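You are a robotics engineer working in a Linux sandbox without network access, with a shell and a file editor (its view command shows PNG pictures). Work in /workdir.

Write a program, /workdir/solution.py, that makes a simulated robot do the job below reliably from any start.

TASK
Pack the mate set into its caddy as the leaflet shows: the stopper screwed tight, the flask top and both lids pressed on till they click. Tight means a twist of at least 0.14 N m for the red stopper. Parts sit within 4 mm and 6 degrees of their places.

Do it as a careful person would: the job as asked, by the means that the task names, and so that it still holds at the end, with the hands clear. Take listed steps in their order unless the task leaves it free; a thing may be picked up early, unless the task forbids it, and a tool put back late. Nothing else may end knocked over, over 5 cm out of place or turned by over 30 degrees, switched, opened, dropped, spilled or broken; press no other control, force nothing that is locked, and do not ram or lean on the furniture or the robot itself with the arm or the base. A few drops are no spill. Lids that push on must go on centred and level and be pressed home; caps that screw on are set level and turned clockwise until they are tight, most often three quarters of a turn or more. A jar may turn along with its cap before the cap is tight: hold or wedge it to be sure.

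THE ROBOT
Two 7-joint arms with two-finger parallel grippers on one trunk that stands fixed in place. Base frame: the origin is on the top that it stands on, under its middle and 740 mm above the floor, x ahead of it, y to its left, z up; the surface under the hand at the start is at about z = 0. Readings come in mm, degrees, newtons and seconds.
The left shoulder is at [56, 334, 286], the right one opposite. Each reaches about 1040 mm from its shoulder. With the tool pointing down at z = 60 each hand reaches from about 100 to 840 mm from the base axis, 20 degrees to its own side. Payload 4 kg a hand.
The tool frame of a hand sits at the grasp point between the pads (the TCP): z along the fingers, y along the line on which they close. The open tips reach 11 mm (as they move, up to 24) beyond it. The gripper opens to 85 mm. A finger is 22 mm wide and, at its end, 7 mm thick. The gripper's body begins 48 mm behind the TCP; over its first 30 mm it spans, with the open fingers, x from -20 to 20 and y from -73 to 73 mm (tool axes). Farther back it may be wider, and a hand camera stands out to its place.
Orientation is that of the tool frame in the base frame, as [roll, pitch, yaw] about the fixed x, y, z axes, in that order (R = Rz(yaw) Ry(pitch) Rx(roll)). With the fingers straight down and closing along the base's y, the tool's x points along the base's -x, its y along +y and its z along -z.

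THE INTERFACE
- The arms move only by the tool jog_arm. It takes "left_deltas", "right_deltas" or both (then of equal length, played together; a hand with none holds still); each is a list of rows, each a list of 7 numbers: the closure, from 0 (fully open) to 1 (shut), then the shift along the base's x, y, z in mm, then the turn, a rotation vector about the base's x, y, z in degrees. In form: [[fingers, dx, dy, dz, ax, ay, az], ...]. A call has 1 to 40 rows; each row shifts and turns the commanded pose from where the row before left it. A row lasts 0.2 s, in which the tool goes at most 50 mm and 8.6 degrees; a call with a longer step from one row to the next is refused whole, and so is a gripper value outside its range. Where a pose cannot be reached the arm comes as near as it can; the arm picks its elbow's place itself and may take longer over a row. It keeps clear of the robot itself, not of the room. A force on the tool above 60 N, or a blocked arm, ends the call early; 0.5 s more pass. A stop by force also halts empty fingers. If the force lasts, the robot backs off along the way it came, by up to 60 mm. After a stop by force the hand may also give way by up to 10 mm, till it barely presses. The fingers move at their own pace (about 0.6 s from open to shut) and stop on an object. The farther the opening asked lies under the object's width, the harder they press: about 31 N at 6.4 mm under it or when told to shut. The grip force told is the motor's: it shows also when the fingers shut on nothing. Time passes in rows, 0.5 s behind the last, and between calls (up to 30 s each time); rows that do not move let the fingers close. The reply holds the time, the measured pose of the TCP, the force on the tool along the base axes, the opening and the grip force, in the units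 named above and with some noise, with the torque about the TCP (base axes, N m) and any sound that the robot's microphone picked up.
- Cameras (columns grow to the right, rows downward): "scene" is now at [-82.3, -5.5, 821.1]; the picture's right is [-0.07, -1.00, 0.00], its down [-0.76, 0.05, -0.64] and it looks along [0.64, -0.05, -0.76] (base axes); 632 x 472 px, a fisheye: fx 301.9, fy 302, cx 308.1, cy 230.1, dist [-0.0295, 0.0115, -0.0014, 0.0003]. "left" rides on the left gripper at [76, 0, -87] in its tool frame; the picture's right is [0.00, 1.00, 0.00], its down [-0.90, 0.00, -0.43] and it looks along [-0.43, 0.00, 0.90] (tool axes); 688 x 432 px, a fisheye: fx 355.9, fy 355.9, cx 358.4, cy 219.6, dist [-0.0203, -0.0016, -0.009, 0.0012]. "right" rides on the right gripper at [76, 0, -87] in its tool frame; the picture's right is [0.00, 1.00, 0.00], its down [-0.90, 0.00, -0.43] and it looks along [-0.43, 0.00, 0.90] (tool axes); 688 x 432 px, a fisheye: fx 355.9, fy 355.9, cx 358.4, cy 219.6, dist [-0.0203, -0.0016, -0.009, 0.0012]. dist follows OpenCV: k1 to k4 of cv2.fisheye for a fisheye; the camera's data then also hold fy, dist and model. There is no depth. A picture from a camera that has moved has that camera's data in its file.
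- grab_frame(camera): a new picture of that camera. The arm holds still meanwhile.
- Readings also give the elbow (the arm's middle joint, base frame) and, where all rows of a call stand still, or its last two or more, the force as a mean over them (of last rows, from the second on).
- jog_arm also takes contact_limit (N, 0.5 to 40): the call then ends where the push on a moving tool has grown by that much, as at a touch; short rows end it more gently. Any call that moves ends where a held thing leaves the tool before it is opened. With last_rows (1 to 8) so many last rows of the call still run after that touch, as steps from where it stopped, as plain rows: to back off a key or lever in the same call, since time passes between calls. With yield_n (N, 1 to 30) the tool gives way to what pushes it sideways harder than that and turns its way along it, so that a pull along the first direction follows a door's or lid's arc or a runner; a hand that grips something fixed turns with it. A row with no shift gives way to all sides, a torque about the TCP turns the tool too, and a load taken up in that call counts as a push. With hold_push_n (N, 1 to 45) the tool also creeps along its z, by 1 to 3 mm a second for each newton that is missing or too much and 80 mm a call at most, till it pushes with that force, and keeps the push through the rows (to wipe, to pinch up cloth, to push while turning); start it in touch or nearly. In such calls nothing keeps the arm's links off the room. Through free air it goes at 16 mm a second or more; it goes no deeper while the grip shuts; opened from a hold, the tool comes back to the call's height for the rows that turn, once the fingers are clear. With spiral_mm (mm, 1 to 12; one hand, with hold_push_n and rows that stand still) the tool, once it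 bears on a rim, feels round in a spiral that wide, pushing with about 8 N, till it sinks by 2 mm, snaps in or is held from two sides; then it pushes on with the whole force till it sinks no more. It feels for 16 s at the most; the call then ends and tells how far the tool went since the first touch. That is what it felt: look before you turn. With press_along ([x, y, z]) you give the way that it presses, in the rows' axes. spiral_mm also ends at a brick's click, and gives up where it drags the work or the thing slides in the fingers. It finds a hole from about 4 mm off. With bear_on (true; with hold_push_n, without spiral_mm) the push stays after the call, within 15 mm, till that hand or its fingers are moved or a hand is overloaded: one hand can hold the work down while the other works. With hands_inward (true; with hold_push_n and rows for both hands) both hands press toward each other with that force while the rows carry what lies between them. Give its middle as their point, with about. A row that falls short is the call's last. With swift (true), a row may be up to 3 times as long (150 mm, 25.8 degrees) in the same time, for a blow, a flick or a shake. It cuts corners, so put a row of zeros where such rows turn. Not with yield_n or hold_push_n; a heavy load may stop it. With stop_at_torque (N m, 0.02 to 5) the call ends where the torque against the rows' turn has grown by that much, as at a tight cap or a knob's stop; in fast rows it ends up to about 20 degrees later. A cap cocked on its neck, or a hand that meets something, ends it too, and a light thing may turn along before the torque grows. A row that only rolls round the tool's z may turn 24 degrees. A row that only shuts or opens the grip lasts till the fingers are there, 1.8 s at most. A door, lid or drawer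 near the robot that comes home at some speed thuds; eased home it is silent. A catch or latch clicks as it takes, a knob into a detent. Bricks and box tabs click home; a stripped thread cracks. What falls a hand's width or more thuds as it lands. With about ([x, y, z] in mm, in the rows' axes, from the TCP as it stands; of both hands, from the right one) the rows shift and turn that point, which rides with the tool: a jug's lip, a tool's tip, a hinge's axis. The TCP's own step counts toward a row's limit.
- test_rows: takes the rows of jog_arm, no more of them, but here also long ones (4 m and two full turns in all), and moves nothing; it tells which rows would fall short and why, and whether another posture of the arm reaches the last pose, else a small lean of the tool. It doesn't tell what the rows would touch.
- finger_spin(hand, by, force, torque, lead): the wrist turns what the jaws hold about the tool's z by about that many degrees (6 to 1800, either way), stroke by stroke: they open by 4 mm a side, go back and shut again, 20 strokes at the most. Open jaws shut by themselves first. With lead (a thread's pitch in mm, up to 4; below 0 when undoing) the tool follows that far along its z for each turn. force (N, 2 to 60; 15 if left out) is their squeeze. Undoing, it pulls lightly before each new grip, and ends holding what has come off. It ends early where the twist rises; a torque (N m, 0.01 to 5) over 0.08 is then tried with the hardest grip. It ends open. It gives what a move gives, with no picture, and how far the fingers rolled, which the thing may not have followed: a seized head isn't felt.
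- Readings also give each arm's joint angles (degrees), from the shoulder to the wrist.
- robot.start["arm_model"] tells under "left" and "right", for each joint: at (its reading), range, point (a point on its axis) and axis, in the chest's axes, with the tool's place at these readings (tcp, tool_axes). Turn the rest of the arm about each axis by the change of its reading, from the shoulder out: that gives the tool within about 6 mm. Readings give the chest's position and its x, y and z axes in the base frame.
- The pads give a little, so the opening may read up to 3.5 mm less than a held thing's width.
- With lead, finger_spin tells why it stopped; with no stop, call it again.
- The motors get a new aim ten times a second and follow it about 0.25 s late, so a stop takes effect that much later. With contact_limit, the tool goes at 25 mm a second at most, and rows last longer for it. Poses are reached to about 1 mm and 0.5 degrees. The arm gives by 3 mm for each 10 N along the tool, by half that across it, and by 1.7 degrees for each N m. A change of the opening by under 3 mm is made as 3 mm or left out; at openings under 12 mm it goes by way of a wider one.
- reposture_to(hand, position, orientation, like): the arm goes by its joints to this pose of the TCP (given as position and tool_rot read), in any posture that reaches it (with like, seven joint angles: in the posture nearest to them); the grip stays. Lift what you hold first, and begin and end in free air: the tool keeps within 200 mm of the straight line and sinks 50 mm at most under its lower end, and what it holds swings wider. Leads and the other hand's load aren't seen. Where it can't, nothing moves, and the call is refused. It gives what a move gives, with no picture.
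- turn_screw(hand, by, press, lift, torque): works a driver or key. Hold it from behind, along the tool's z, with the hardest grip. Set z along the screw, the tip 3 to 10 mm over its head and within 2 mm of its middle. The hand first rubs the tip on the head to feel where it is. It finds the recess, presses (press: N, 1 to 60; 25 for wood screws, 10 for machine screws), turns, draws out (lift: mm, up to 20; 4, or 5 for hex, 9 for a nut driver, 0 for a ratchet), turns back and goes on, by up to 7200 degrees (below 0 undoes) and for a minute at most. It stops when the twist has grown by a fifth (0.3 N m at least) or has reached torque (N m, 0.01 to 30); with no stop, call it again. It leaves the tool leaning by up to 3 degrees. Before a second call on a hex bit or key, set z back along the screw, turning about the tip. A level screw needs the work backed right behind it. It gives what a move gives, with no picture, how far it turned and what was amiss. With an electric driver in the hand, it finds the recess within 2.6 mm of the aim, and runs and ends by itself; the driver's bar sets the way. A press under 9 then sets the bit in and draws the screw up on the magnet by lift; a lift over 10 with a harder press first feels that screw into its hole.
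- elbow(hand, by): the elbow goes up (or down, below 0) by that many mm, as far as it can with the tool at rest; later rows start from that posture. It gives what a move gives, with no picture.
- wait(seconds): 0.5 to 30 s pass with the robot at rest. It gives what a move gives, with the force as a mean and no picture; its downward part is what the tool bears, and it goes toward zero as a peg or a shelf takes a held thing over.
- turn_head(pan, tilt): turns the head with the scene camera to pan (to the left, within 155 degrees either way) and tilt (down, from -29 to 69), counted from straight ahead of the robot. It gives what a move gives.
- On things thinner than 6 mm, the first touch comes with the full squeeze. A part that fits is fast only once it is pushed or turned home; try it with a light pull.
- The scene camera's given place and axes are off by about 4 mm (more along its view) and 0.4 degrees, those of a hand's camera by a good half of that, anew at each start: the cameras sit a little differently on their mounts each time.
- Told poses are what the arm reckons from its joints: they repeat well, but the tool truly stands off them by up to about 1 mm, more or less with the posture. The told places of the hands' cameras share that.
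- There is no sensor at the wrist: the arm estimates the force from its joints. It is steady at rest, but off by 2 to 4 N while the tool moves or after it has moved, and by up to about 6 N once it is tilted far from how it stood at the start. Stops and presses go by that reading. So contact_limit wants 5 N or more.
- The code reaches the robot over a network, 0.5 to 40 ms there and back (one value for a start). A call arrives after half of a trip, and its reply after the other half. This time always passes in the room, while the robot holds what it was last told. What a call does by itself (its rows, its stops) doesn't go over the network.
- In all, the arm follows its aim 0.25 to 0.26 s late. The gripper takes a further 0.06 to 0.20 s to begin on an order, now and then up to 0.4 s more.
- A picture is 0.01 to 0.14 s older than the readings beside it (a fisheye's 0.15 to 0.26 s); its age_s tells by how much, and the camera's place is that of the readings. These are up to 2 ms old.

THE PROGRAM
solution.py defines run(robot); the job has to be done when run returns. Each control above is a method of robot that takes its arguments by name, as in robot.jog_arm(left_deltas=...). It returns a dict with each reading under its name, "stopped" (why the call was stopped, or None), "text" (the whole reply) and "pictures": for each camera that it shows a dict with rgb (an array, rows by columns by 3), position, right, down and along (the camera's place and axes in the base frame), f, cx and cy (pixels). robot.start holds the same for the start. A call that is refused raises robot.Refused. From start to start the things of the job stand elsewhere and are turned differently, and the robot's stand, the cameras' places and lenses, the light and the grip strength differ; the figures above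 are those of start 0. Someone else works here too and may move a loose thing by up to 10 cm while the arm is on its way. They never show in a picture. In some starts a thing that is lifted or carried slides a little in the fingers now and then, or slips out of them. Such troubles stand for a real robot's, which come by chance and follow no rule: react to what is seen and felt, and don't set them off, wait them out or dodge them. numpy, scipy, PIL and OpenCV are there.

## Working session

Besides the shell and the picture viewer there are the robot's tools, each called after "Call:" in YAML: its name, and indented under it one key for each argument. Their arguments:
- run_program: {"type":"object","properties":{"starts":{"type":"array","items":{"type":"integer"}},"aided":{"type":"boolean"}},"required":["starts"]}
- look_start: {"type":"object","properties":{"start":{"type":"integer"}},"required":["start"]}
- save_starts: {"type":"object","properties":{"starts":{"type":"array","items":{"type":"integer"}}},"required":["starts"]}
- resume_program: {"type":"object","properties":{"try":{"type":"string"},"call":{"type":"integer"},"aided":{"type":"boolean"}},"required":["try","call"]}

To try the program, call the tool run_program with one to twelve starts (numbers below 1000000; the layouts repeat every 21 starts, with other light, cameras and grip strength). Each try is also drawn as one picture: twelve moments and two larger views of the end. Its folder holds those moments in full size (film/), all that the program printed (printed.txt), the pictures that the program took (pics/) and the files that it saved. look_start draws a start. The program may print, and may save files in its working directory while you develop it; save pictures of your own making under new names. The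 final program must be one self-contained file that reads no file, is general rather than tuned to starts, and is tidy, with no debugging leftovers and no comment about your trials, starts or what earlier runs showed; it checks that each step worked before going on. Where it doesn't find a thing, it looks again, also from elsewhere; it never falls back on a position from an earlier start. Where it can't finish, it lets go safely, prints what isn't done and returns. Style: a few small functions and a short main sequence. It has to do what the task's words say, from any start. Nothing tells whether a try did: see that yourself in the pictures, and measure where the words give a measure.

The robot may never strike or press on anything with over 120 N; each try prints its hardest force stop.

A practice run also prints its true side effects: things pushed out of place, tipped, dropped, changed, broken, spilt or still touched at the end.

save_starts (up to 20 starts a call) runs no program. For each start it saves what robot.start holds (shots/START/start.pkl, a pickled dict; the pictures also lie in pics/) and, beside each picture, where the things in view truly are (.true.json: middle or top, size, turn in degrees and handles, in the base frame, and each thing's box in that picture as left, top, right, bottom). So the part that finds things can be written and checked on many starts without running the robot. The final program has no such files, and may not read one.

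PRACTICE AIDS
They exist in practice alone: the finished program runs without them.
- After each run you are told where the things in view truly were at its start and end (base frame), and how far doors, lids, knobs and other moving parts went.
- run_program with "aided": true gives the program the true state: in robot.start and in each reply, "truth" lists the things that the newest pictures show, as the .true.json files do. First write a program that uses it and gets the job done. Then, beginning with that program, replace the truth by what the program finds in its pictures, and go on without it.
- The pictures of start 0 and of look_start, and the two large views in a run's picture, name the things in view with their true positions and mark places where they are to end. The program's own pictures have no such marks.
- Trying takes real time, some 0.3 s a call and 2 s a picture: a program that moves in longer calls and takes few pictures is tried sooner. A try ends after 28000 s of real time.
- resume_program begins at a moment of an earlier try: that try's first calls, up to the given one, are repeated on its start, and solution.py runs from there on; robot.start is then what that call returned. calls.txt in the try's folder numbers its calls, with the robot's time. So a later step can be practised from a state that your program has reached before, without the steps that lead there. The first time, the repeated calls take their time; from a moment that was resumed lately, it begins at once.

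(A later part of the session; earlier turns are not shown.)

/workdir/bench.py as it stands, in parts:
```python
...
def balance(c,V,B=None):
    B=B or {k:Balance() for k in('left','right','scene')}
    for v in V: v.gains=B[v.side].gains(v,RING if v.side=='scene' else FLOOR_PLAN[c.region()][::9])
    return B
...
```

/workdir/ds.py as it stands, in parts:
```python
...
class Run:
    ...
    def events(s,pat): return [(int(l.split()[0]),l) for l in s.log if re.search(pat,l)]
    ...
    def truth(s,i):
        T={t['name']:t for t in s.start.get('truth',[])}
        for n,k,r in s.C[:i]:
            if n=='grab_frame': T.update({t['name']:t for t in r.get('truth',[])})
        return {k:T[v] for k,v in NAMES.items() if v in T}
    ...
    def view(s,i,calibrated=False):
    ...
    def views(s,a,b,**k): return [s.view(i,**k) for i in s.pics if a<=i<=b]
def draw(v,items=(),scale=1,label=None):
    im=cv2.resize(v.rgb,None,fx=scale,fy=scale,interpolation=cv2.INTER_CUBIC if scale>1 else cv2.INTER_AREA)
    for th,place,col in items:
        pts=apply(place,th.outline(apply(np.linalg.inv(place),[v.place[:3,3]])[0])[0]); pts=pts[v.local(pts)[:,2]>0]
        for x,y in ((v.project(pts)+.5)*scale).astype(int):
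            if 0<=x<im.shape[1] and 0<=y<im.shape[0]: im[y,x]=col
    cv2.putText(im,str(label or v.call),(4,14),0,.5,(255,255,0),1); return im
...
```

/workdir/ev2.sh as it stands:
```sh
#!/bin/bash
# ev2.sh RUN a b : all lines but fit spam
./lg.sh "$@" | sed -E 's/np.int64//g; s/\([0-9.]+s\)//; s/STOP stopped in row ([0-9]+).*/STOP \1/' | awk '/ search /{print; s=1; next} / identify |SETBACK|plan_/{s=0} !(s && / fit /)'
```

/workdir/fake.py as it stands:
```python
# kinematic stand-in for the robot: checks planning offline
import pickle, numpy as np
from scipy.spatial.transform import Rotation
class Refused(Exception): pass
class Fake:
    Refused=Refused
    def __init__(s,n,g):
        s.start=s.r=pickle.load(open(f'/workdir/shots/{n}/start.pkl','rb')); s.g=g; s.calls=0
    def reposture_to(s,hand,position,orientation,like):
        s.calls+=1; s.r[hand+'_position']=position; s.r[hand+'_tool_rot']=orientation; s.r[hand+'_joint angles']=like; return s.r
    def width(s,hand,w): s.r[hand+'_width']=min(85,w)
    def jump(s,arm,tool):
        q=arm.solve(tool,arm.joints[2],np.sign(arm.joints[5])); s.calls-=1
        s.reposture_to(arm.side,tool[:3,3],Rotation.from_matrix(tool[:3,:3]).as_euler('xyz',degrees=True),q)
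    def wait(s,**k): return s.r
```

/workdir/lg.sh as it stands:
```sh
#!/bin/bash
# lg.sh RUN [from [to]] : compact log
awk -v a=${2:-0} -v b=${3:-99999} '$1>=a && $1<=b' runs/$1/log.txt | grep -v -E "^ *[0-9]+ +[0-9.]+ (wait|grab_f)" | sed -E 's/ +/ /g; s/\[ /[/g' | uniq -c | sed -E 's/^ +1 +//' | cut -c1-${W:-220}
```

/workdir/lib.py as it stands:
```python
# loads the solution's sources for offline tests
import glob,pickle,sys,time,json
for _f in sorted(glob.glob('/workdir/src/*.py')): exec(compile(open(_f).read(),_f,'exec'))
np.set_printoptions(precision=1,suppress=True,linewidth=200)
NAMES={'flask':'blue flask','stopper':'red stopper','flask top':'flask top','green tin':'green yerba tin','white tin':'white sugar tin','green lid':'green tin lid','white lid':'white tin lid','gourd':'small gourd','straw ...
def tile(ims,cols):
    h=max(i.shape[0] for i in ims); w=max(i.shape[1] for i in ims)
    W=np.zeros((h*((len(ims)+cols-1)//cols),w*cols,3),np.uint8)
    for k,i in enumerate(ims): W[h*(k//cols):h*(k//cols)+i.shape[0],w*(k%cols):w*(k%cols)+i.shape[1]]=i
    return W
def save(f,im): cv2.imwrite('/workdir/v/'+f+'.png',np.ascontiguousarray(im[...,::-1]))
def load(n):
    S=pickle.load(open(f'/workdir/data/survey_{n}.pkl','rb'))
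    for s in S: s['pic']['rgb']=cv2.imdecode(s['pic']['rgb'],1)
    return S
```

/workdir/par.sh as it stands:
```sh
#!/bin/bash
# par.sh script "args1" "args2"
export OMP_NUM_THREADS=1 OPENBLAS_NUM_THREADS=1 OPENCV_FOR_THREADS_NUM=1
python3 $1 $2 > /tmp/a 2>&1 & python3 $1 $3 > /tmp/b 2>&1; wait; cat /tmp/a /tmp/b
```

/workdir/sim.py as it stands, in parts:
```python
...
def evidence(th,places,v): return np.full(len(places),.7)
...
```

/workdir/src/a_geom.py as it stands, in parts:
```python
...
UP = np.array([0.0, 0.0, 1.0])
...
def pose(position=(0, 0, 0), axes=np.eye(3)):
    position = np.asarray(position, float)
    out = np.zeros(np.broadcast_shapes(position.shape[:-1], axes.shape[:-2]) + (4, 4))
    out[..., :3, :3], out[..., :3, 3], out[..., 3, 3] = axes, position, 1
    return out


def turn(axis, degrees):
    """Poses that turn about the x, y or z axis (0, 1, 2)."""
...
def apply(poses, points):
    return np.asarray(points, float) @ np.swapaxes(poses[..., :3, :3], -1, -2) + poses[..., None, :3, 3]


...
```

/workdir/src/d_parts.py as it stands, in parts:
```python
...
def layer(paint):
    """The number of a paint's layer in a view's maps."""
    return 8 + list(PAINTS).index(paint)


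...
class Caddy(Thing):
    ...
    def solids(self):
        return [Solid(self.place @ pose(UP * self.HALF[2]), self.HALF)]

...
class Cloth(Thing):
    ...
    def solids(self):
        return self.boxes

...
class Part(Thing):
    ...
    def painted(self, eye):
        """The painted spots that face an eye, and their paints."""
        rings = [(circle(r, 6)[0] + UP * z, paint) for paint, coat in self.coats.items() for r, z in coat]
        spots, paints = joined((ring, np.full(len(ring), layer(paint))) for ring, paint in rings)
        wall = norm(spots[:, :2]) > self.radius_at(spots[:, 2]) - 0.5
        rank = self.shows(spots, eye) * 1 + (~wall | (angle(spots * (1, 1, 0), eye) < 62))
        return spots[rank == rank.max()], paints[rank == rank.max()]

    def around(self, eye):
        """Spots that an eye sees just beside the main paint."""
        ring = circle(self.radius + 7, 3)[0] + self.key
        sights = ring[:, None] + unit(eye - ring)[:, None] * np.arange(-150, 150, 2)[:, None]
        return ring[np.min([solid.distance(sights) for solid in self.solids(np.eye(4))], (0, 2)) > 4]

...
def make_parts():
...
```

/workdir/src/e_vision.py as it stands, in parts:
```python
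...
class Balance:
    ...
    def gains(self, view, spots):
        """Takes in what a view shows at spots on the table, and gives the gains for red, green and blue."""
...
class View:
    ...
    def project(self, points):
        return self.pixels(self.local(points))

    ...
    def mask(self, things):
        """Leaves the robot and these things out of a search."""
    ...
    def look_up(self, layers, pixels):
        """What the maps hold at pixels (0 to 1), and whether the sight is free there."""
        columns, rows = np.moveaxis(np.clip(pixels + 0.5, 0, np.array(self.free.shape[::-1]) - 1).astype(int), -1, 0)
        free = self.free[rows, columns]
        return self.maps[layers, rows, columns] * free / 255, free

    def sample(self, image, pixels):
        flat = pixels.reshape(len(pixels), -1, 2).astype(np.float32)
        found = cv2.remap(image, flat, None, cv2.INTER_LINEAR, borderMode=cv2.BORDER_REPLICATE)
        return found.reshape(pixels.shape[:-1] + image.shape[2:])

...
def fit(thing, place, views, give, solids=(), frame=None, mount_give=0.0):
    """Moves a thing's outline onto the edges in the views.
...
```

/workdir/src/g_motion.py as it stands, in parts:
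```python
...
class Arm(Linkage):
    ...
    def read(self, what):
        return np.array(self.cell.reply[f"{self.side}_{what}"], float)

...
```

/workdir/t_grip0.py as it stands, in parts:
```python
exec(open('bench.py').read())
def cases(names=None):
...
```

```bash
cd /workdir; cat > t_straw.py <<'E'
exec(open('bench.py').read())
part=sys.argv[1]; P={p.name:p for p in make_parts()}[part]; out=[]
for name in sorted(os.listdir('keep')):
    R=Run(name); B=None
    ev=[i for i,l in R.events(rf' search {part} v2')]
    for i in ev[:3]:
        V=[R.view(j) for j in [j for j in R.pics if j<=i][-2:]]
        if 'inspect' not in R.ctx[i] and 'look_round' not in R.ctx[i]: continue
        cell=R.cell(i)
        if B is None: B=balance(cell,R.views(0,R.surveyed))
        balance(cell,V,B); T=R.truth(i)[part]
        if T['tilt']>6: continue
        g=pose(np.array(T['centre'])-UP*P.height/2)
        best=max((fit(P,pose(T['centre'])@turn(0,a)@turn(1,b)@pose(-UP*P.height/2),V,(2,2,1,1,1,0),cell.solids(cell.parts[part])) for a,b in ([(0,0)] if T['tilt']<2 else [(T['tilt']*np.cos(t),T['tilt']*np.sin(t)) for t in np.arange(8)*.785])),key=lambda f:f[1])
        for v in V: v.__dict__.pop('lab',0)
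        out.append(dict(name=name,i=i,V=V,g=best[0],share=best[1],T=T))
pickle.dump(out,open(f'data/close_{part}.pkl','wb')); print(len(out))
E
./par.sh t_straw.py straw brush; cat > t_straw2.py <<'E'
exec(open('bench.py').read())
part=sys.argv[1]; P={p.name:p for p in make_parts()}[part]; D=pickle.load(open(f'data/close_{part}.pkl','rb')); ims=[]
for d in D:
    for v in d['V']: v.mask([])
    d['ev']=evidence(P,d['g'][None],d['V'])[0]; o=[]
    for v in d['V']:
        eye=apply(np.linalg.inv(d['g']),[v.place[:3,3]])[0]; sp,pa=P.painted(eye); px=v.project(apply(d['g'],sp)); col=v.sample(v.rgb,px)*v.gains/v.gains.min()
        h=cv2.cvtColor(np.float32(np.minimum(col,255)/255)[None],cv2.COLOR_RGB2HSV)[0]
        o.append(f"in {v.look_up(pa,px)[0].mean():.2f} out {v.look_up(layer(P.paint),v.project(apply(d['g'],P.around(eye))))[0].mean():.2f} hsv {np.median(h,0).round(2).tolist()}")
    print(d['name'],d['i'],f"share {d['share']:.2f} ev {d['ev']:.2f}",*[re.sub(r'(\.\d\d)\d+',r'\1',x) for x in o])
for d in sorted(D,key=lambda d:d['ev'])[:8]:
    for v in d['V']:
        c=v.project(apply(d['g'],[UP*110]))[0].astype(int); im=draw(v,[(P,d['g'],(0,255,0))],3); im=np.pad(im,((240,240),(200,200),(0,0)))
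        ims.append(im[c[1]*3:c[1]*3+440,c[0]*3:c[0]*3+400])
save('a',tile(ims,4))
E
python t_straw2.py straw
```

```text
26
24
020_start1 480 share 0.74 ev 0.55 in 0.60 out 0.06 hsv [35.79, 0.62, 0.58] in 0.67 out 0.00 hsv [40.81, 0.60, 0.54]
020_start13 441 share 0.78 ev 0.56 in 0.49 out 0.00 hsv [36.08, 0.55, 0.57] in 0.59 out 0.00 hsv [39.0, 0.55, 0.54]
025_start11 461 share 0.71 ev 0.53 in 0.90 out 0.10 hsv [36.09, 0.57, 0.51] in 0.50 out 0.00 hsv [37.13, 0.56, 0.49]
025_start12 409 share 0.72 ev 0.47 in 0.77 out 0.16 hsv [35.84, 0.56, 0.56] in 0.54 out 0.02 hsv [39.81, 0.60, 0.55]
025_start14 405 share 0.75 ev 0.52 in 0.55 out 0.00 hsv [36.97, 0.62, 0.58] in 0.63 out 0.06 hsv [41.95, 0.57, 0.51]
025_start16 398 share 0.74 ev 0.47 in 0.76 out 0.28 hsv [35.5, 0.62, 0.61] in 0.67 out 0.03 hsv [35.63, 0.60, 0.61]
025_start17 467 share 0.71 ev 0.47 in 0.67 out 0.14 hsv [32.61, 0.62, 0.51] in 0.84 out 0.37 hsv [36.31, 0.61, 0.51]
025_start18 466 share 0.74 ev 0.53 in 0.80 out 0.15 hsv [35.56, 0.61, 0.51] in 0.59 out 0.00 hsv [38.11, 0.62, 0.38]
025_start5 425 share 0.75 ev 0.50 in 0.67 out 0.00 hsv [33.41, 0.61, 0.55] in 0.77 out 0.07 hsv [41.34, 0.81, 0.49]
025_start6 476 share 0.00 ev 0.10 in 0.00 out 0.00 hsv [30.35, 0.30, 0.28] in 0.00 out 0.00 hsv [181.77, 0.51, 0.0]
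025_start6 518 share 0.56 ev 0.49 in 0.53 out 0.00 hsv [39.29, 0.56, 0.64] in 0.61 out 0.20 hsv [38.34, 0.55, 0.62]
025_start7 398 share 0.72 ev 0.55 in 0.82 out 0.06 hsv [33.63, 0.58, 0.56] in 0.70 out 0.00 hsv [39.04, 0.56, 0.43]
025_start8 414 share 0.77 ev 0.53 in 0.55 out 0.06 hsv [39.90, 0.61, 0.55] in 0.77 out 0.06 hsv [33.99, 0.62, 0.55]
026_start10 505 share 0.73 ev 0.58 in 0.89 out 0.09 hsv [36.40, 0.61, 0.61] in 0.57 out 0.00 hsv [41.31, 0.62, 0.52]
026_start19 468 share 0.73 ev 0.46 in 0.75 out 0.08 hsv [35.65, 0.62, 0.56] in 0.84 out 0.56 hsv [38.24, 0.62, 0.46]
026_start19 503 share 0.64 ev 0.52 in 0.58 out 0.00 hsv [39.11, 0.57, 0.44] in 0.67 out 0.00 hsv [34.22, 0.89, 0.43]
026_start21 491 share 0.64 ev 0.52 in 0.79 out 0.06 hsv [35.93, 0.66, 0.60] in 0.74 out 0.05 hsv [36.70, 0.57, 0.52]
026_start23 452 share 0.63 ev 0.54 in 0.89 out 0.10 hsv [34.38, 0.61, 0.54] in 0.58 out 0.08 hsv [39.18, 0.60, 0.41]
026_start24 463 share 0.77 ev 0.51 in 0.49 out 0.03 hsv [38.02, 0.56, 0.55] in 0.81 out 0.14 hsv [35.43, 0.62, 0.56]
026_start25 415 share 0.00 ev 0.10 in 0.00 out 0.00 hsv [67.34, 0.20, 0.77] in 0.00 out 0.00 hsv [22.20, 0.68, 0.68]
026_start25 470 share 0.70 ev 0.50 in 0.73 out 0.05 hsv [35.84, 0.58, 0.63] in 0.76 out 0.26 hsv [35.79, 0.62, 0.62]
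026_start30 459 share 0.78 ev 0.56 in 0.84 out 0.19 hsv [35.27, 0.58, 0.50] in 0.54 out 0.02 hsv [40.99, 0.62, 0.43]
026_start31 457 share 0.71 ev 0.41 in 0.79 out 0.37 hsv [36.34, 0.57, 0.56] in 0.90 out 0.52 hsv [38.18, 0.62, 0.55]
026_start31 468 share 0.63 ev 0.49 in 0.86 out 0.21 hsv [37.38, 0.58, 0.51] in 0.75 out 0.00 hsv [40.34, 0.87, 0.47]
026_start34 411 share 0.74 ev 0.54 in 0.59 out 0.01 hsv [39.15, 0.58, 0.56] in 0.83 out 0.00 hsv [39.81, 0.85, 0.44]
026_start40 464 share 0.70 ev 0.53 in 0.61 out 0.16 hsv [36.09, 0.64, 0.47] in 0.81 out 0.16 hsv [35.52, 0.58, 0.51]
```

View /workdir/v/a.png

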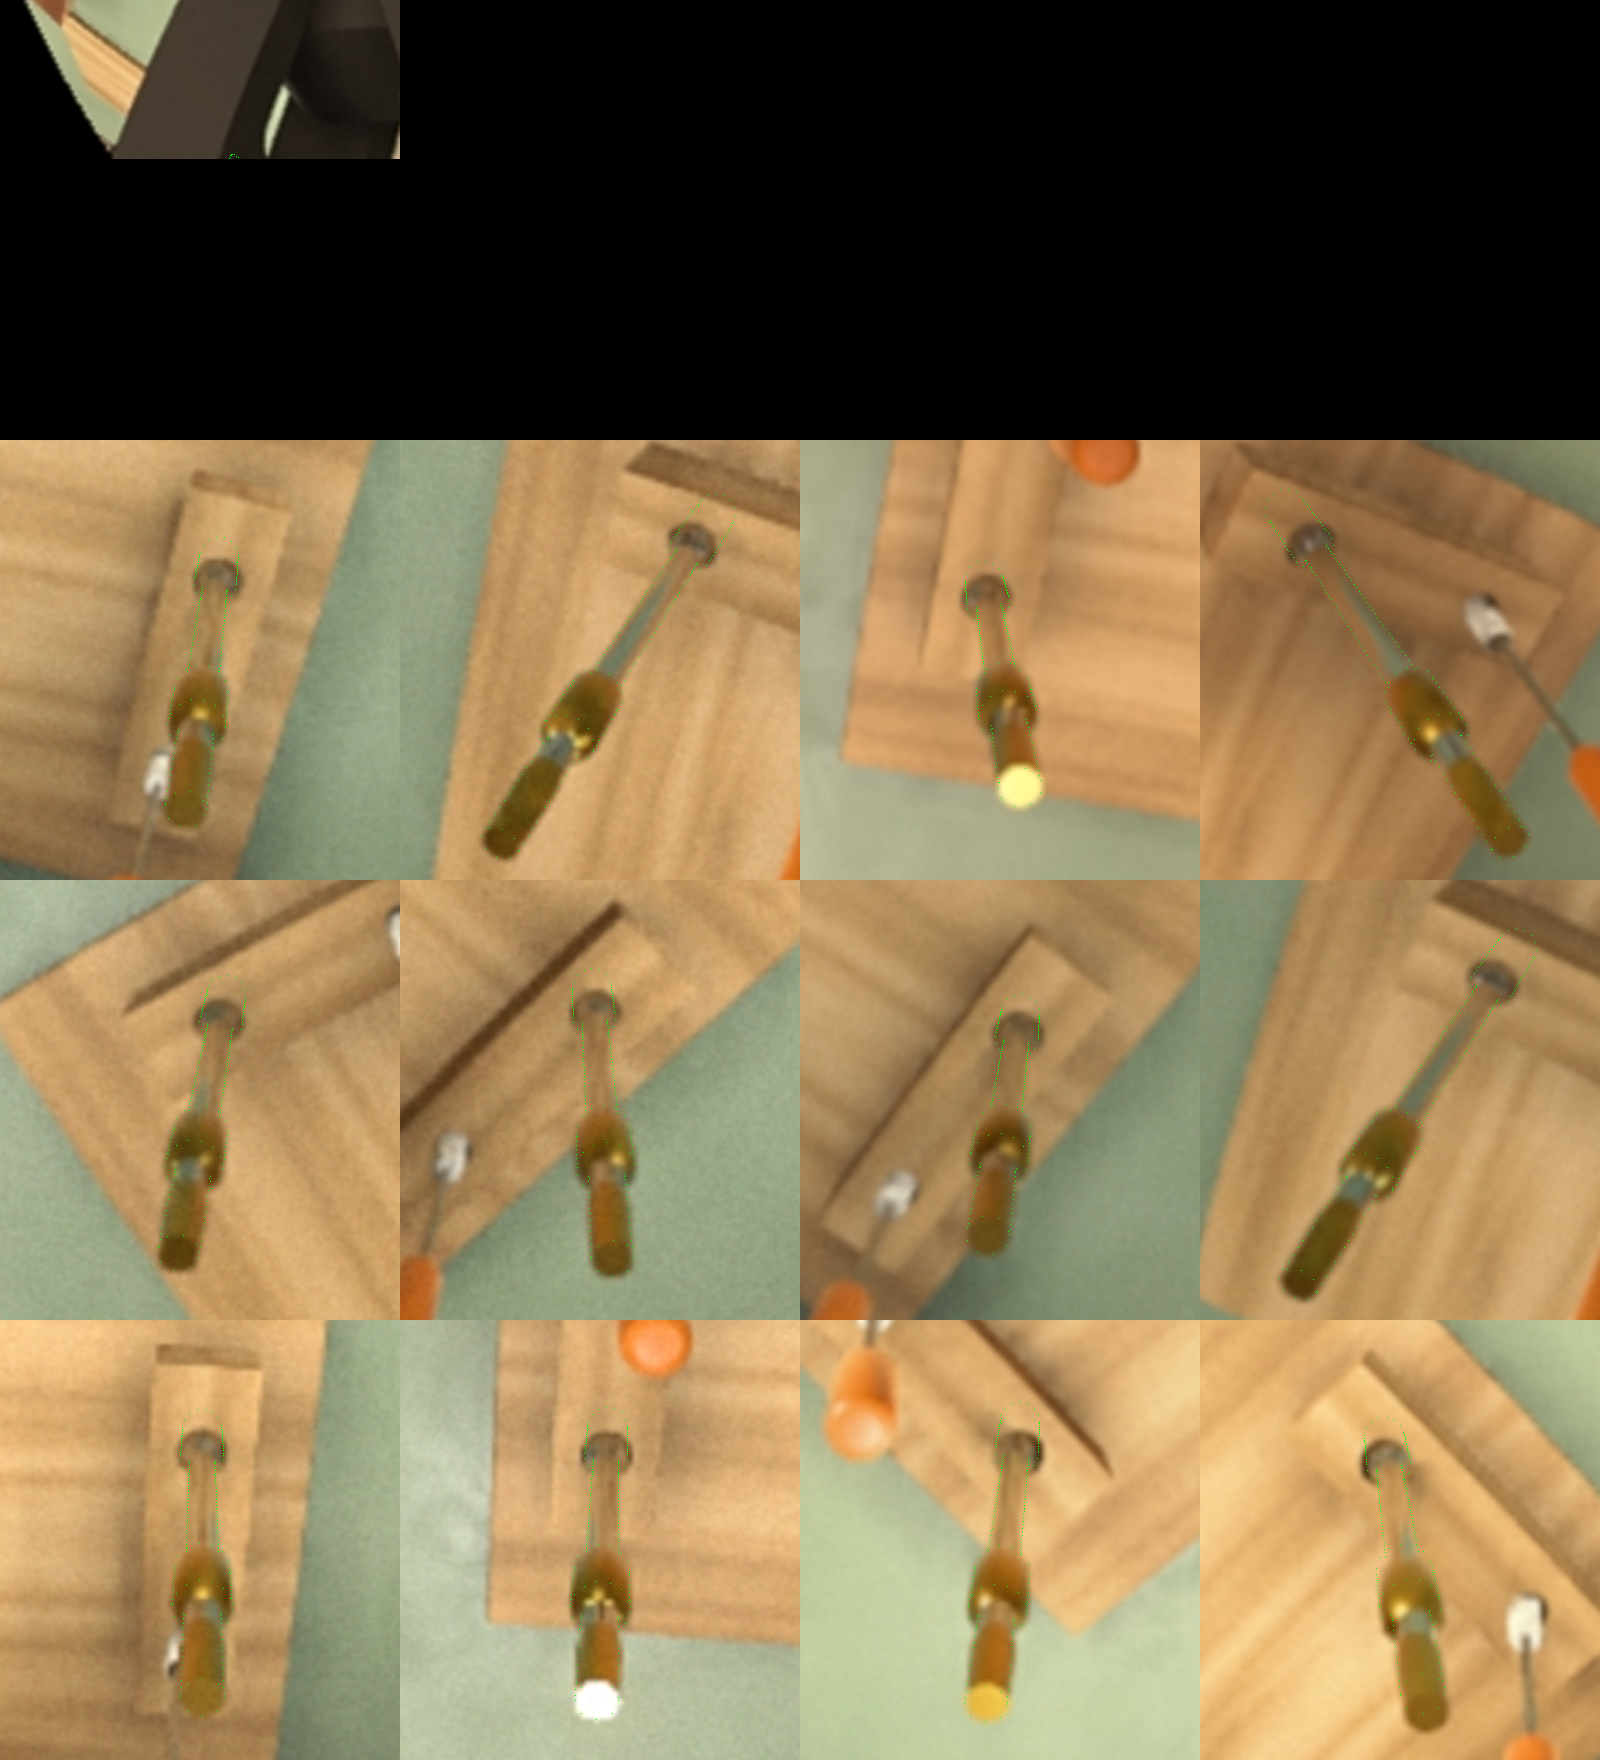

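```bash
cd /workdir; W=170 ./ev2.sh 026_start36 75 215 | grep -v -E "look_at|fit caddy|find_again>fing" | head -90; python ds.py 026_start36 195 222 0.7
```

```text
79 168.9 search caddy v3 [0.75, 0.42, 0.38, 0.31] [443.5 -36.9 23. ] T0 err[-0.5 -0.9 0. ] t0 
79 168.9 identify caddy [443.5 -36.9 23.7] T0 err[-0.5 -0.9 0.7] t0 share 0.95 like 0.74 mount [0.6 0.6 -1.9] [-0.03, -0.0, -0.07] 
79 168.9 plan_move flask left (88, 180) h72 cost 4.1 SPARE [409. 142.4 29. ] 
80 187.7 repost look_round>park>travel>hop r p[456.2 -407.2 273.6] F[-0.1 -0.8 -0.5] w85.1 q[-18 10 3 104 -15 60 -89]
81 190.2 repost look_round>park>travel>hop r p[225.9 -615.7 373. ] F[0.5 -0.6 0.3] w85.1 q[-57 -5 3 100 0 75 -90]
82 191.3 jog_ar move>inspect>look_round>fingers l p[226.1 615.6 372.8] F[1.5 0.3 -0.3] w85.1
90 206.3 search flask v2 [0.56, 0.47, 0.36, 0.34] [212.9 -319.9 30. ] T91 err[0.9 0.1 1. ] t90 
90 206.3 identify flask [212.5 -319.5 28.9] T90 err[0.5 0.5 -0.1] t90 share 0.79 like 0.56 
90 206.3 plan_move flask left (88, 180) h72 cost 4.1 SPARE [604.6 111.3 29. ] 
91 219.3 jog_ar move>pick>reach_for>fingers l p[220.3 -318.9 181.1] F[-0.7 0.7 0.7] w76.3
92 223.0 repost reach_for>go>travel>hop l p[221.3 -319. 113.6] F[0.8 0. 1.3] w76.3 q[77 58 1 47 0 73 -72]
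94 224.0 fit flask v3 share 0.77 [212.5 -319.5 29. ] T90 err[0.5 0.5 -0. ] t90 
95 225.5 jog_ar move>pick>reach_for>slide l p[221.4 -318.6 88.5] F[-0.1 -0.5 1.1] w76.3
96 228.2 jog_ar move>pick>reach_for>slide l p[223.7 -320.3 38.8] F[1. 0.1 1.4] w76.3
97 229.7 jog_ar move>pick>reach_for>fingers l p[223.4 -320.4 38.8] F[0.1 0.1 1.5] w57.2
98 231.1 jog_ar pack>move>pick>slide l p[224. -320.6 84.6] F[0.7 0.5 -0.2] w31.7 STOP 5
99 232.1 SETBACK the flask slipped out of the fingers
102 238.8 repost sweep>park>travel>hop l p[589.1 256.8 285.9] F[0.1 0.2 0.2] w85.1 q[9 28 2 74 -1 72 -71]
103 242.5 repost sweep>park>travel>hop l p[226.1 615.7 373.1] F[1.5 0.3 1. ] w85.1 q[-56 -5 3 100 0 75 -73]
113 256.6 search flask v3 [0.73, 0.65, 0.44, 0.42] [212.6 -319.6 31. ] T91 err[-0.4 0.4 2. ] t90 
113 256.6 plan_move flask left (88, 180) h72 cost 4.1 SPARE [586.1 200.6 29. ] 
114 271.2 repost look_round>park>travel>hop r p[226.7 -616.2 372.3] F[0.2 -0.1 -0.4] w85.1 q[-57 -5 2 100 0 75 16]
115 272.3 jog_ar move>inspect>look_round>fingers l p[226.6 615.7 373.1] F[1.7 0.5 1. ] w85.1
123 285.7 search flask v2 [0.54, 0.48, 0.37, 0.36] [215.5 -319.8 29.4] T91 err[2.5 0.2 0.4] t90 
123 285.7 identify flask [212.8 -319.8 29.2] T90 err[-0.2 0.2 0.2] t90 share 0.82 like 0.55 
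123 285.7 plan_move flask left (88, 180) h72 cost 4.1 SPARE [586.1 200.6 29. ] 
124 299.9 jog_ar move>pick>reach_for>fingers l p[294.8 -236.7 128.9] F[-1.1 0.6 1.7] w76.3
125 302.2 repost reach_for>go>travel>hop l p[257.7 -275.7 121.1] F[1.3 1.7 1.5] w76.3 q[59 56 -1 56 -27 73 -66]
126 304.2 repost reach_for>go>travel>hop l p[222. -315. 113.5] F[1.3 1.1 1. ] w76.3 q[77 55 2 54 -1 66 -70]
128 305.3 fit flask v3 share 0.80 [212.9 -319.7 29.3] T90 err[-0.1 0.3 0.3] t90 
129 306.8 jog_ar move>pick>reach_for>slide l p[222.4 -315.9 88.8] F[0. 1.3 1.9] w76.3
130 309.6 jog_ar move>pick>reach_for>slide l p[223.6 -320.8 39.3] F[0.5 -0.9 0.7] w76.3
131 311.1 jog_ar move>pick>reach_for>fingers l p[223.6 -320.8 39.4] F[0. -0.6 1.2] w57.6
132 312.8 jog_ar pack>move>pick>slide l p[223.6 -320.7 89.5] F[0.5 0.5 -2.3] w57.6
134 313.9 measure_grip flask share 0.75 grip [71.3 0.1 12.2] was [71.3 0. 12.8] tilted 0.3 [212.7 -320.5 79.4] T90 err[-0.3 -0.5 0.4] t90 
135 318.3 repost carry>go>travel>hop l p[457.5 32.6 274.1] F[-1. -0.6 -0.8] w57.6 q[39 26 1 78 1 74 -71]
136 320.2 repost carry>go>travel>hop l p[535.4 149.8 108.8] F[1.2 1.1 -0.4] w57.6 q[22 39 1 90 2 51 -68]
138 321.3 measure_grip flask share 0.85 grip [71. 0.1 13. ] was [71.3 0.1 12.2] tilted 0.5 [527.7 141.7 99.1] T89 err[-0.3 -0.3 1.1] t90 
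139 324.1 jog_ar move>put>set_aside>slide l p[536.1 149.6 58.4] F[2. -0.7 -0.7] w57.6
140 326.0 jog_ar move>put>set_aside>feel l p[536.4 149.8 39.4] F[-0.1 0.9 -1.9] w57.6 STOP 7
141 327.4 jog_ar put>set_aside>let_go>fingers l p[536.4 149.7 39.4] F[-0.3 -0.3 1.4] w69.7
142 329.3 jog_ar put>set_aside>let_go>slide l p[534.2 146.7 114.9] F[0. 0.8 -0.3] w69.7
142 329.3 plan_move flask left (62, 180) h89 cost 2.5 
143 331.3 jog_ar move>inspect>look_round>fingers l p[534.2 146.7 114.9] F[-0.1 0.9 -0.2] w85.1
150 340.7 search flask v2 [0.59, 0.52, 0.37, 0.35] [526.8 143.9 31.8] T92 err[-0.2 -0.1 2.8] t90 
150 340.7 identify flask [526.7 143.9 29. ] T90 err[-0.3 -0.1 0. ] t90 share 0.75 like 0.59 
150 340.7 plan_move flask left (62, 180) h76 cost 3.0 
151 345.8 jog_ar move>pick>reach_for>fingers l p[491.6 105.2 172.5] F[0.3 -0.3 0.9] w76.3
152 349.8 repost reach_for>go>travel>hop l p[502.1 112.4 137.6] F[0.7 -0.1 2.6] w76.3 q[41 36 0 96 31 54 -45]
153 353.8 repost reach_for>go>travel>hop l p[511. 119.3 103.8] F[0.7 -0.3 1.5] w76.3 q[43 41 2 96 35 52 -110]
155 354.8 fit flask v3 share 0.73 [526.6 143.8 29.2] T90 err[-0.4 -0.2 0.2] t90 
156 356.4 jog_ar move>pick>reach_for>slide l p[517.1 129.3 81.7] F[0.2 -0.9 2.1] w76.3
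157 359.1 jog_ar move>pick>reach_for>slide l p[532.2 148.3 37. ] F[0.7 -1.8 2.9] w76.3
158 360.6 jog_ar move>pick>reach_for>fingers l p[532.5 148.1 37.7] F[0.6 -2.4 1.4] w58.0
159 362.4 jog_ar pack>move>pick>slide l p[531.9 148.4 87.7] F[0.2 -0.6 -2.6] w58.0
161 363.4 measure_grip flask share 0.83 grip [62.2 -0. 43. ] was [62.3 0. 43. ] tilted 0.2 [526.1 143.6 78.8] T90 err[-0.9 -0.4 -0.2] t90 
162 366.8 repost carry>go>travel>hop l p[474. 165.3 134.7] F[0.9 1.7 -2.1] w58.0 q[31 37 3 90 11 65 -95]
163 368.8 repost carry>go>travel>hop l p[422.3 110.6 221.1] F[1.7 0.1 -0.7] w58.0 q[22 32 2 83 -14 82 -82]
164 370.9 repost carry>go>travel>hop l p[448. 30.5 187.8] F[1.2 1.5 -0.3] w58.0 q[13 41 -1 86 -41 76 -64]
165 373.0 repost carry>go>travel>hop l p[547.2 7.3 170.8] F[0.2 -1.1 1.4] w58.0 q[5 50 -1 90 -69 69 -44]
166 373.9 jog_ar put>insert>line_up>slide l p[548.3 6. 157.3] F[1.9 0.4 1. ] w58.0
168 375.0 measure_grip flask share 0.83 grip [62. 0.1 43.6] was [62.2 -0. 43. ] tilted 0.3 [547. -3. 164.7] T0 err[0. -0. 0.7] t0 
169 377.4 jog_ar put>insert>line_up>slide l p[547.4 7.6 128.6] F[1.3 0.4 2.4] w58.0
171 378.5 measure_grip flask share 0.79 grip [62.3 -0. 43.2] was [62.2 -0. 43. ] tilted 0.1 [546.2 -1.3 136. ] T0 err[0.2 -0.3 -0. ] t0 
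172 380.9 jog_ar put>insert>line_up>slide l p[547.3 7.5 124.2] F[1.7 -0.1 2. ] w58.0
173 383.9 jog_ar put>insert>lower>feel l p[547.4 6.7 87.8] F[2.7 -1.1 4.7] w58.0 STOP 12
174 385.3 jog_ar put>insert>let_go>fingers l p[547.4 7.7 87.8] F[2.7 -0.6 4.1] w70.0
175 387.0 jog_ar put>insert>let_go>slide l p[555.9 73.1 122.5] F[2.9 -1.2 3.2] w70.0
177 388.0 fit flask v1 share 0.78 [545.9 -2.9 95.3] T0 err[-0.1 -0.9 0.3] t0 
177 388.0 sits flask True like 0.43 off [1.3 1.4 0.7] 
177 388.0 plan_move stopper left (25, 180) h40 cost 2.8 
178 391.8 jog_ar move>inspect>look_round>fingers l p[555.8 72.8 122.4] F[1.9 -0.5 2.8] w85.1
186 407.0 search stopper v2 [0.65, 0.48, 0.42, 0.35] [281.4 -214.1 19.4] T73 err[0.4 -0.1 2.4] t72 
186 407.0 identify stopper [281.8 -214.1 17.6] T74 err[0.8 -0.1 0.6] t72 share 0.84 like 0.67 
186 407.0 plan_move stopper left (75, 180) h27 cost 4.5 
187 414.4 jog_ar move>pick>reach_for>fingers l p[276.1 -210.3 100.8] F[0.1 0.3 2.3] w54.0
188 417.6 repost reach_for>go>travel>hop l p[276.6 -209. 105.3] F[0.2 0.8 1.2] w54.0 q[66 46 -3 76 1 55 33]
189 420.8 repost reach_for>go>travel>hop l p[277.3 -208.4 110.1] F[1. 0.5 2.1] w54.0 q[66 45 -1 76 -2 56 -15]
190 423.9 repost reach_for>go>travel>hop l p[276.8 -207.7 114.1] F[0.9 1.5 1. ] w54.0 q[67 45 1 77 -4 56 -62]
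192 424.9 fit stopper v3 share 0.82 [281.7 -214.1 17.8] T73 err[0.7 -0.1 0.8] t72 
193 426.3 jog_ar move>pick>reach_for>slide l p[277.4 -208.6 89.4] F[0.5 1.2 3. ] w54.0
194 429.1 jog_ar move>pick>reach_for>slide l p[275.9 -213.4 40.1] F[-0.8 1.5 2.3] w54.0
195 430.4 jog_ar move>pick>reach_for>fingers l p[275.9 -213.5 40.2] F[-0.9 1.5 2.4] w35.6
196 432.1 jog_ar pack>move>pick>slide l p[275. -213.6 90.6] F[0.3 -0.3 -0.4] w35.6
198 433.2 measure_grip stopper share 0.66 grip [18.6 -0. 28.9] was [20.7 0. 25.9] tilted 0.1 [278.4 -215.2 65. ] T73 err[-1.6 -0.2 -2. ] t72 
199 435.7 repost carry>go>travel>hop l p[338.6 -143.4 192.7] F[5.9 2.9 4. ] w0.0 q[48 40 1 73 -23 73 -65] STOP stopped (left hand): the held thing left the tool; the comm
199 435.7 SETBACK the stopper slipped out of the fingers
210 449.4 search stopper v3 [0.52, 0.49, 0.45, 0.43] [218.3 -384.5 24.8] T96 err[1.3 7.5 6.8] t93 
210 449.4 plan_move stopper NONE 
211 457.9 repost look_round>park>travel>hop l p[404.6 361.1 342.8] F[1. -0.8 0.8] w85.1 q[-8 2 6 98 -10 77 -72]
```

View /workdir/v/a.png

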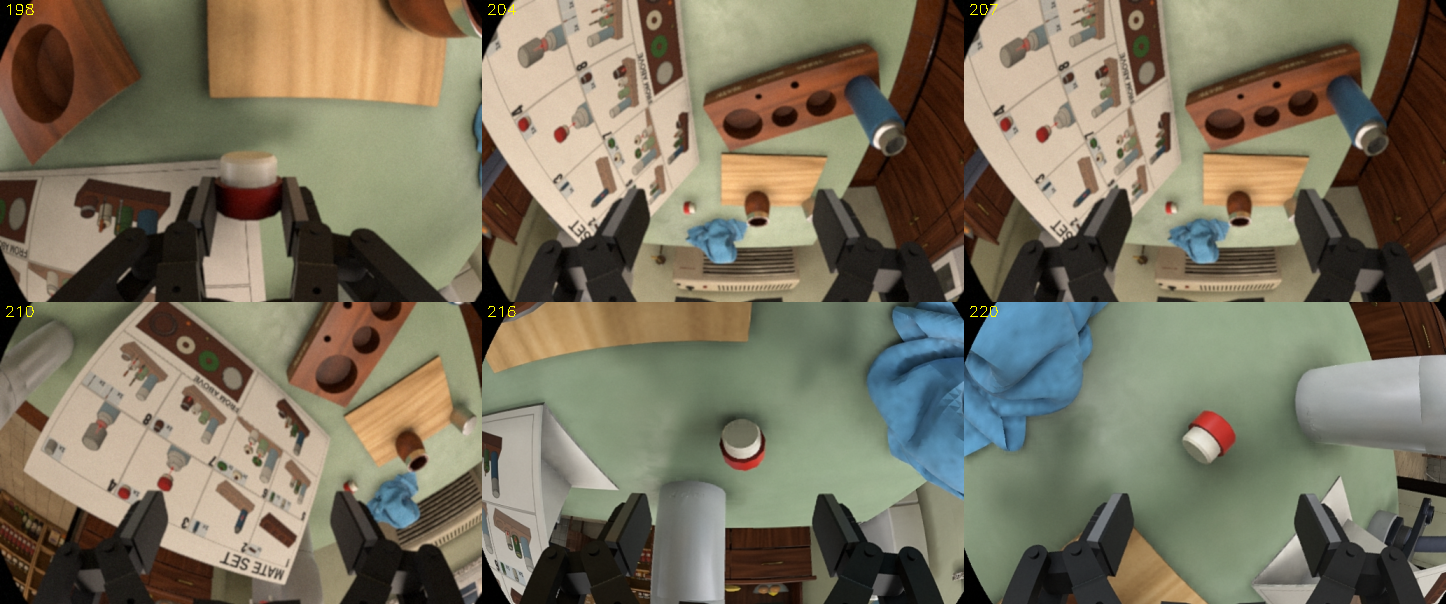

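```bash
cd /workdir; for x in "026_start10 close" "026_start30 close" "026_start21 seem" "026_start31 straw.isn" "026_start25 straw.isn"; do set -- $x; n=$(grep -m1 "SETBACK.*$2" runs/$1/log.txt | awk '{print $1}'); echo "== $1 $n"; W=160 ./ev2.sh $1 $((n-14)) $((n+14)) | grep -v -E "repost|fit caddy|look_round>f"; done; W=160 ./ev2.sh 026_start10 60 110 | grep -v -E "repost|fit caddy|look_round>f"
```

```text
== 026_start10 126
118 290.0 search stopper v2 [0.7, 0.51, 0.37, 0.35] [869.4 152.5 20.7] T3 err[0.4 0.5 -2.3] t0 
118 290.0 identify stopper [868.9 152.9 22.1] T3 err[-0.1 0.9 -0.9] t0 share 0.82 like 0.69 
118 290.0 plan_move stopper left (37, 180) h37 cost 2.0 
119 293.9 jog_ar move>pick>reach_for>fingers l p[840.5 154.8 102.4] F[0.3 0.8 -1.8] w53.2
123 300.9 fit stopper v3 share 0.83 [869. 152.7 21.9] T2 err[-0. 0.7 -1.1] t0 
124 302.3 jog_ar move>pick>reach_for>slide l p[850.6 183.6 85.6] F[-2.8 1.8 0.4] w53.2
125 305.2 jog_ar move>pick>reach_for>slide l p[864.8 159.5 43.9] F[-0.4 2.3 -0.7] w53.2
126 306.7 jog_ar move>pick>reach_for>fingers l p[864.7 159.4 43.7] F[-0.2 2.4 -0.6] w0.0
126 306.7 SETBACK the fingers didn't close on the stopper
127 308.0 jog_ar recover>let_go>fingers l p[864.7 159.4 43.7] F[-0.5 2.4 -0.7] w12.1
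128 309.8 jog_ar recover>let_go>slide l p[842. 196.8 104.8] F[-1.3 0.2 0.3] w12.1
128 309.8 plan_move stopper left (25, 180) h40 cost 2.8 
138 329.8 search stopper v2 [0.73, 0.62, 0.47, 0.38] [879.9 246.4 22.8] T2 err[-0.1 0.4 -0.2] t0 
138 329.8 identify stopper [879.7 246.2 22.5] T1 err[-0.3 0.2 -0.5] t0 share 0.80 like 0.73 
== 026_start30 287
280 592.8 search green lid v2 [0.68, 0.44, 0.29, 0.28] [135.4 103. 19.4] T15 err[-0.6 1. -1.6] t18 
280 592.8 identify green lid [135.9 102.4 20.6] T17 err[-0.1 0.4 -0.4] t18 share 0.85 like 0.71 
280 592.8 plan_move green lid left (25, 180) h43 cost 3.7 
281 600.7 jog_ar move>pick>reach_for>fingers l p[133.5 76.8 94.6] F[0.1 1.2 0. ] w33.5
284 603.4 fit green lid v3 share 0.85 [135.9 102.4 20.6] T17 err[-0.1 0.4 -0.4] t18 
285 604.8 jog_ar move>pick>reach_for>slide l p[132.5 81. 97.4] F[-0.5 0.8 -1.3] w33.5
286 607.6 jog_ar move>pick>reach_for>slide l p[132.8 95.8 49.4] F[-1.2 -0.3 -1.4] w33.5
287 609.1 jog_ar move>pick>reach_for>fingers l p[132.8 95.8 49.4] F[-1.2 -0.3 -1.4] w0.0
287 609.1 SETBACK the fingers didn't close on the green lid
288 610.5 jog_ar recover>let_go>fingers l p[132.8 95.8 49.4] F[-1.2 -0.3 -1.4] w12.0
289 612.4 jog_ar recover>let_go>slide l p[132.2 73.4 122. ] F[-1.7 0.5 -3.4] w12.0
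289 612.4 plan_move green lid right (25, 180) h43 cost 3.7 
== 026_start21 298
287 675.2 jog_ar put>insert>line_up>slide r p[566. 26.1 137.8] F[-0.4 -1.4 -1. ] w44.1
289 676.2 measure_grip white tin share 0.77 grip [44. 0. 42.6] was [44.7 0. 41.7] tilted 1.0 [560.3 41.6 121.9] T1 err[-0.7 -0.4 0.9] t1 
290 678.4 jog_ar put>insert>line_up>slide r p[567.9 26.4 112. ] F[0.1 -0.3 -1.3] w44.1
292 679.4 measure_grip white tin share 0.78 grip [44.3 0. 42.1] was [44.7 0. 41.7] tilted 0.9 [562.6 41. 95.7] T0 err[-0.4 -0. 0.7] t0 
293 681.5 jog_ar put>insert>line_up>slide r p[566.9 26.2 107.7] F[0.3 -1. -1.7] w44.1
294 684.5 jog_ar put>insert>lower>feel r p[567.8 26.5 71.9] F[-0.4 -0.3 0.1] w44.1 STOP 12
295 685.8 jog_ar put>insert>let_go>fingers r p[567.8 26.5 71.8] F[-0.3 -0.2 -0.3] w56.0
296 687.6 jog_ar put>insert>let_go>slide r p[590.2 -35.5 108.2] F[-0.5 -0.1 -1.1] w56.0
298 688.6 fit white tin v1 share 0.76 [562.9 40.7 54.6] T3 err[-0.1 -1.3 -0.4] t0 
298 688.6 sits white tin False like 0.27 off [-0.1 -0. 0.8] 
298 688.6 SETBACK the white tin doesn't seem to sit right
298 688.6 plan_move white tin right (0, 0) h69 cost 1.0 
309 708.4 fit white tin v2 share 0.76 [561.9 42.4 55.4] T1 err[-1.1 0.4 0.4] t0 
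309 708.4 sits white tin True like 0.60 off [-2.3 -0.8 1.3] 
309 708.4 plan_move green tin left (12, 180) h83 cost 1.0 
== 026_start31 461
447 922.6 jog_ar put>insert>let_go>fingers l p[608.2 88.8 95.3] F[0.4 0.3 -2.1] w65.1
448 924.3 jog_ar put>insert>let_go>slide l p[594.9 81.6 168.8] F[0.4 -0.1 -1.9] w65.1
450 925.3 fit gourd v1 share 0.70 [611. 90.2 50.7] T1 err[0. -0.8 -0.3] t0 
450 925.3 sits gourd True like 0.42 off [0.5 -0.6 -0.7] 
450 925.3 plan_move straw left (0, 0) h134 cost 0.8 
457 935.2 search straw v2 [0.45, 0.31, 0.31, 0.3] [267.1 125.6 87.2] T4 err[2.1 9.6 -4.8] t0 
457 935.2 identify straw [267.6 126.2 82.5] T1 err[2.6 10.2 -9.5] t0 share 0.58 like 0.41 
457 935.2 plan_move straw left (12, 180) h134 cost 1.1 
458 938.8 jog_ar move>pick>reach_for>fingers l p[232.2 78.4 238.4] F[1. -0.5 -2.1] w29.7
461 941.8 fit straw v3 share 0.16 [267.6 126.2 81.6] T1 err[2.6 10.2 -10.4] t0 
461 941.8 SETBACK the straw isn't where it was
461 941.8 plan_move straw left (0, 0) h134 cost 0.8 
468 951.2 search straw v2 [0.51, 0.45, 0.37, 0.27] [262.1 116.1 93.1] T2 err[-2.9 0.1 1.1] t0 
468 951.2 identify straw [264.7 115.5 92.7] T0 err[-0.3 -0.5 0.7] t0 share 0.66 like 0.51 
468 951.2 plan_move straw left (0, 0) h134 cost 0.8 
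469 954.7 jog_ar move>pick>reach_for>fingers l p[305.1 163.2 227.1] F[-0.1 -1.1 -0.8] w29.7
473 958.5 fit straw v3 share 0.66 [264.6 115.7 92.7] T0 err[-0.4 -0.3 0.7] t0 
474 959.9 jog_ar move>pick>reach_for>slide l p[264.3 115.2 192.4] F[0.6 -1.2 -0.7] w29.7
475 962.5 jog_ar move>pick>reach_for>slide l p[265.4 116. 143.1] F[0.7 -0.4 -0.4] w29.7
== 026_start25 415
401 769.2 jog_ar put>insert>let_go>slide l p[523. 41.6 170.5] F[1.7 2.6 0.9] w64.8
403 770.2 fit gourd v1 share 0.67 [521.7 40.3 51.7] T1 err[1.7 0.3 0.7] t0 
403 770.2 sits gourd True like 0.51 off [0.3 -0.4 0.3] 
403 770.2 plan_move straw right (0, 0) h134 cost 0.8 
415 793.5 search straw v2 [0.17, 0.16, 0.08, 0.08] [-27.5 -639.7 93. ] T3 err[-368.5 -945.7 1. ] t0 
415 793.5 SETBACK the straw isn't where it was
416 796.2 jog_ar recover>find_again>fingers l p[226.6 615.8 373. ] F[0. 4. 1.6] w84.9
417 797.4 jog_ar recover>find_again>fingers r p[86.5 -696.5 247.1] F[-1.7 1.2 -0.3] w85.2
424 806.4 search straw v2 [0.28, 0.27, 0.26, 0.26] [-143.3 -575. 13.8] T94 err[-484.3 -881. -78.2] t0 
69 152.0 search caddy v3 [0.53, 0.39, 0.35, 0.31] [604.4 195.7 23. ] T0 err[-1.6 2.7 0. ] t0 
69 152.0 identify caddy [606.2 192.7 22.3] T0 err[0.2 -0.3 -0.7] t0 share 0.98 like 0.51 mount [3.6 0.4 -0.4] [-0.12, 0.03, -0.14] 
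69 152.0 plan_move flask right (50, 0) h172 cost 1.6 DRAW 
76 187.1 search flask v2 [0.71, 0.6, 0.44, 0.37] [922.7 -41.4 28.7] T91 err[0.7 -0.4 -0.3] t90 
76 187.1 identify flask [921.9 -41.3 28.1] T90 err[-0.1 -0.3 -0.9] t90 share 0.93 like 0.71 
76 187.1 plan_move flask right (62, 0) h131 cost 6.5 
77 210.1 jog_ar move>pick>reach_for>fingers r p[834.9 -38. 154.3] F[0.1 0.7 1.1] w76.3
80 215.1 fit flask v3 share 0.91 [921.8 -41.3 28.4] T90 err[-0.2 -0.3 -0.6] t90 
81 216.6 jog_ar move>pick>reach_for>slide r p[892.1 -113.4 77.9] F[-0.1 0. 1.3] w76.3
82 219.4 jog_ar move>pick>reach_for>slide r p[914.6 -90.4 40.1] F[0.2 0.3 0.5] w76.3
83 220.9 jog_ar move>pick>reach_for>fingers r p[915.5 -90.6 40.7] F[-0.8 -0.6 2.2] w58.0
84 222.7 jog_ar pack>move>pick>slide r p[915.5 -90.6 90.3] F[-0.8 -0.8 -2. ] w58.0
86 223.7 measure_grip flask share 0.96 grip [-107.2 0.1 79.5] was [-109.6 0. 74.5] tilted 2.6 [922.6 -41. 75.7] T87 err[0.6 -0. -0.3] t87 
95 246.2 jog_ar put>insert>line_up>slide r p[600.8 300.7 213.7] F[-0.6 -0.3 -1.3] w58.0
97 247.3 measure_grip flask share 0.95 grip [-106.9 0.3 79.9] was [-107.2 0.1 79.5] tilted 0.3 [614.3 300.6 163.2] T0 err[0.3 -0.4 0.2] t0 
98 250.2 jog_ar put>insert>line_up>slide r p[602.6 301.3 186.8] F[-0.4 -0.6 -1.9] w58.0
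100 251.2 measure_grip flask share 0.95 grip [-106.9 0.3 79.9] was [-107.2 0.1 79.5] tilted 0.2 [616. 301.3 136.6] T0 err[0. -0.7 -0.4] t0 
101 254.1 jog_ar put>insert>line_up>slide r p[602.2 300.5 181.1] F[0.1 0. 0.4] w58.0
102 257.2 jog_ar put>insert>lower>feel r p[602.4 301.4 145.1] F[-1.3 -0.1 3. ] w58.0 STOP 12
103 258.6 jog_ar put>insert>let_go>fingers r p[602.5 300.3 145. ] F[-0.8 -0.1 2. ] w70.4
104 260.5 jog_ar put>insert>let_go>slide r p[538. 300.1 183.9] F[0.4 0.3 2. ] w70.4
106 261.5 fit flask v1 share 0.95 [615.9 301.1 94. ] T0 err[0.9 0.1 -1. ] t0 
106 261.5 sits flask True like 0.41 off [-0.9 0.4 0.2] 
106 261.5 plan_move stopper left (37, 180) h37 cost 2.0 
```

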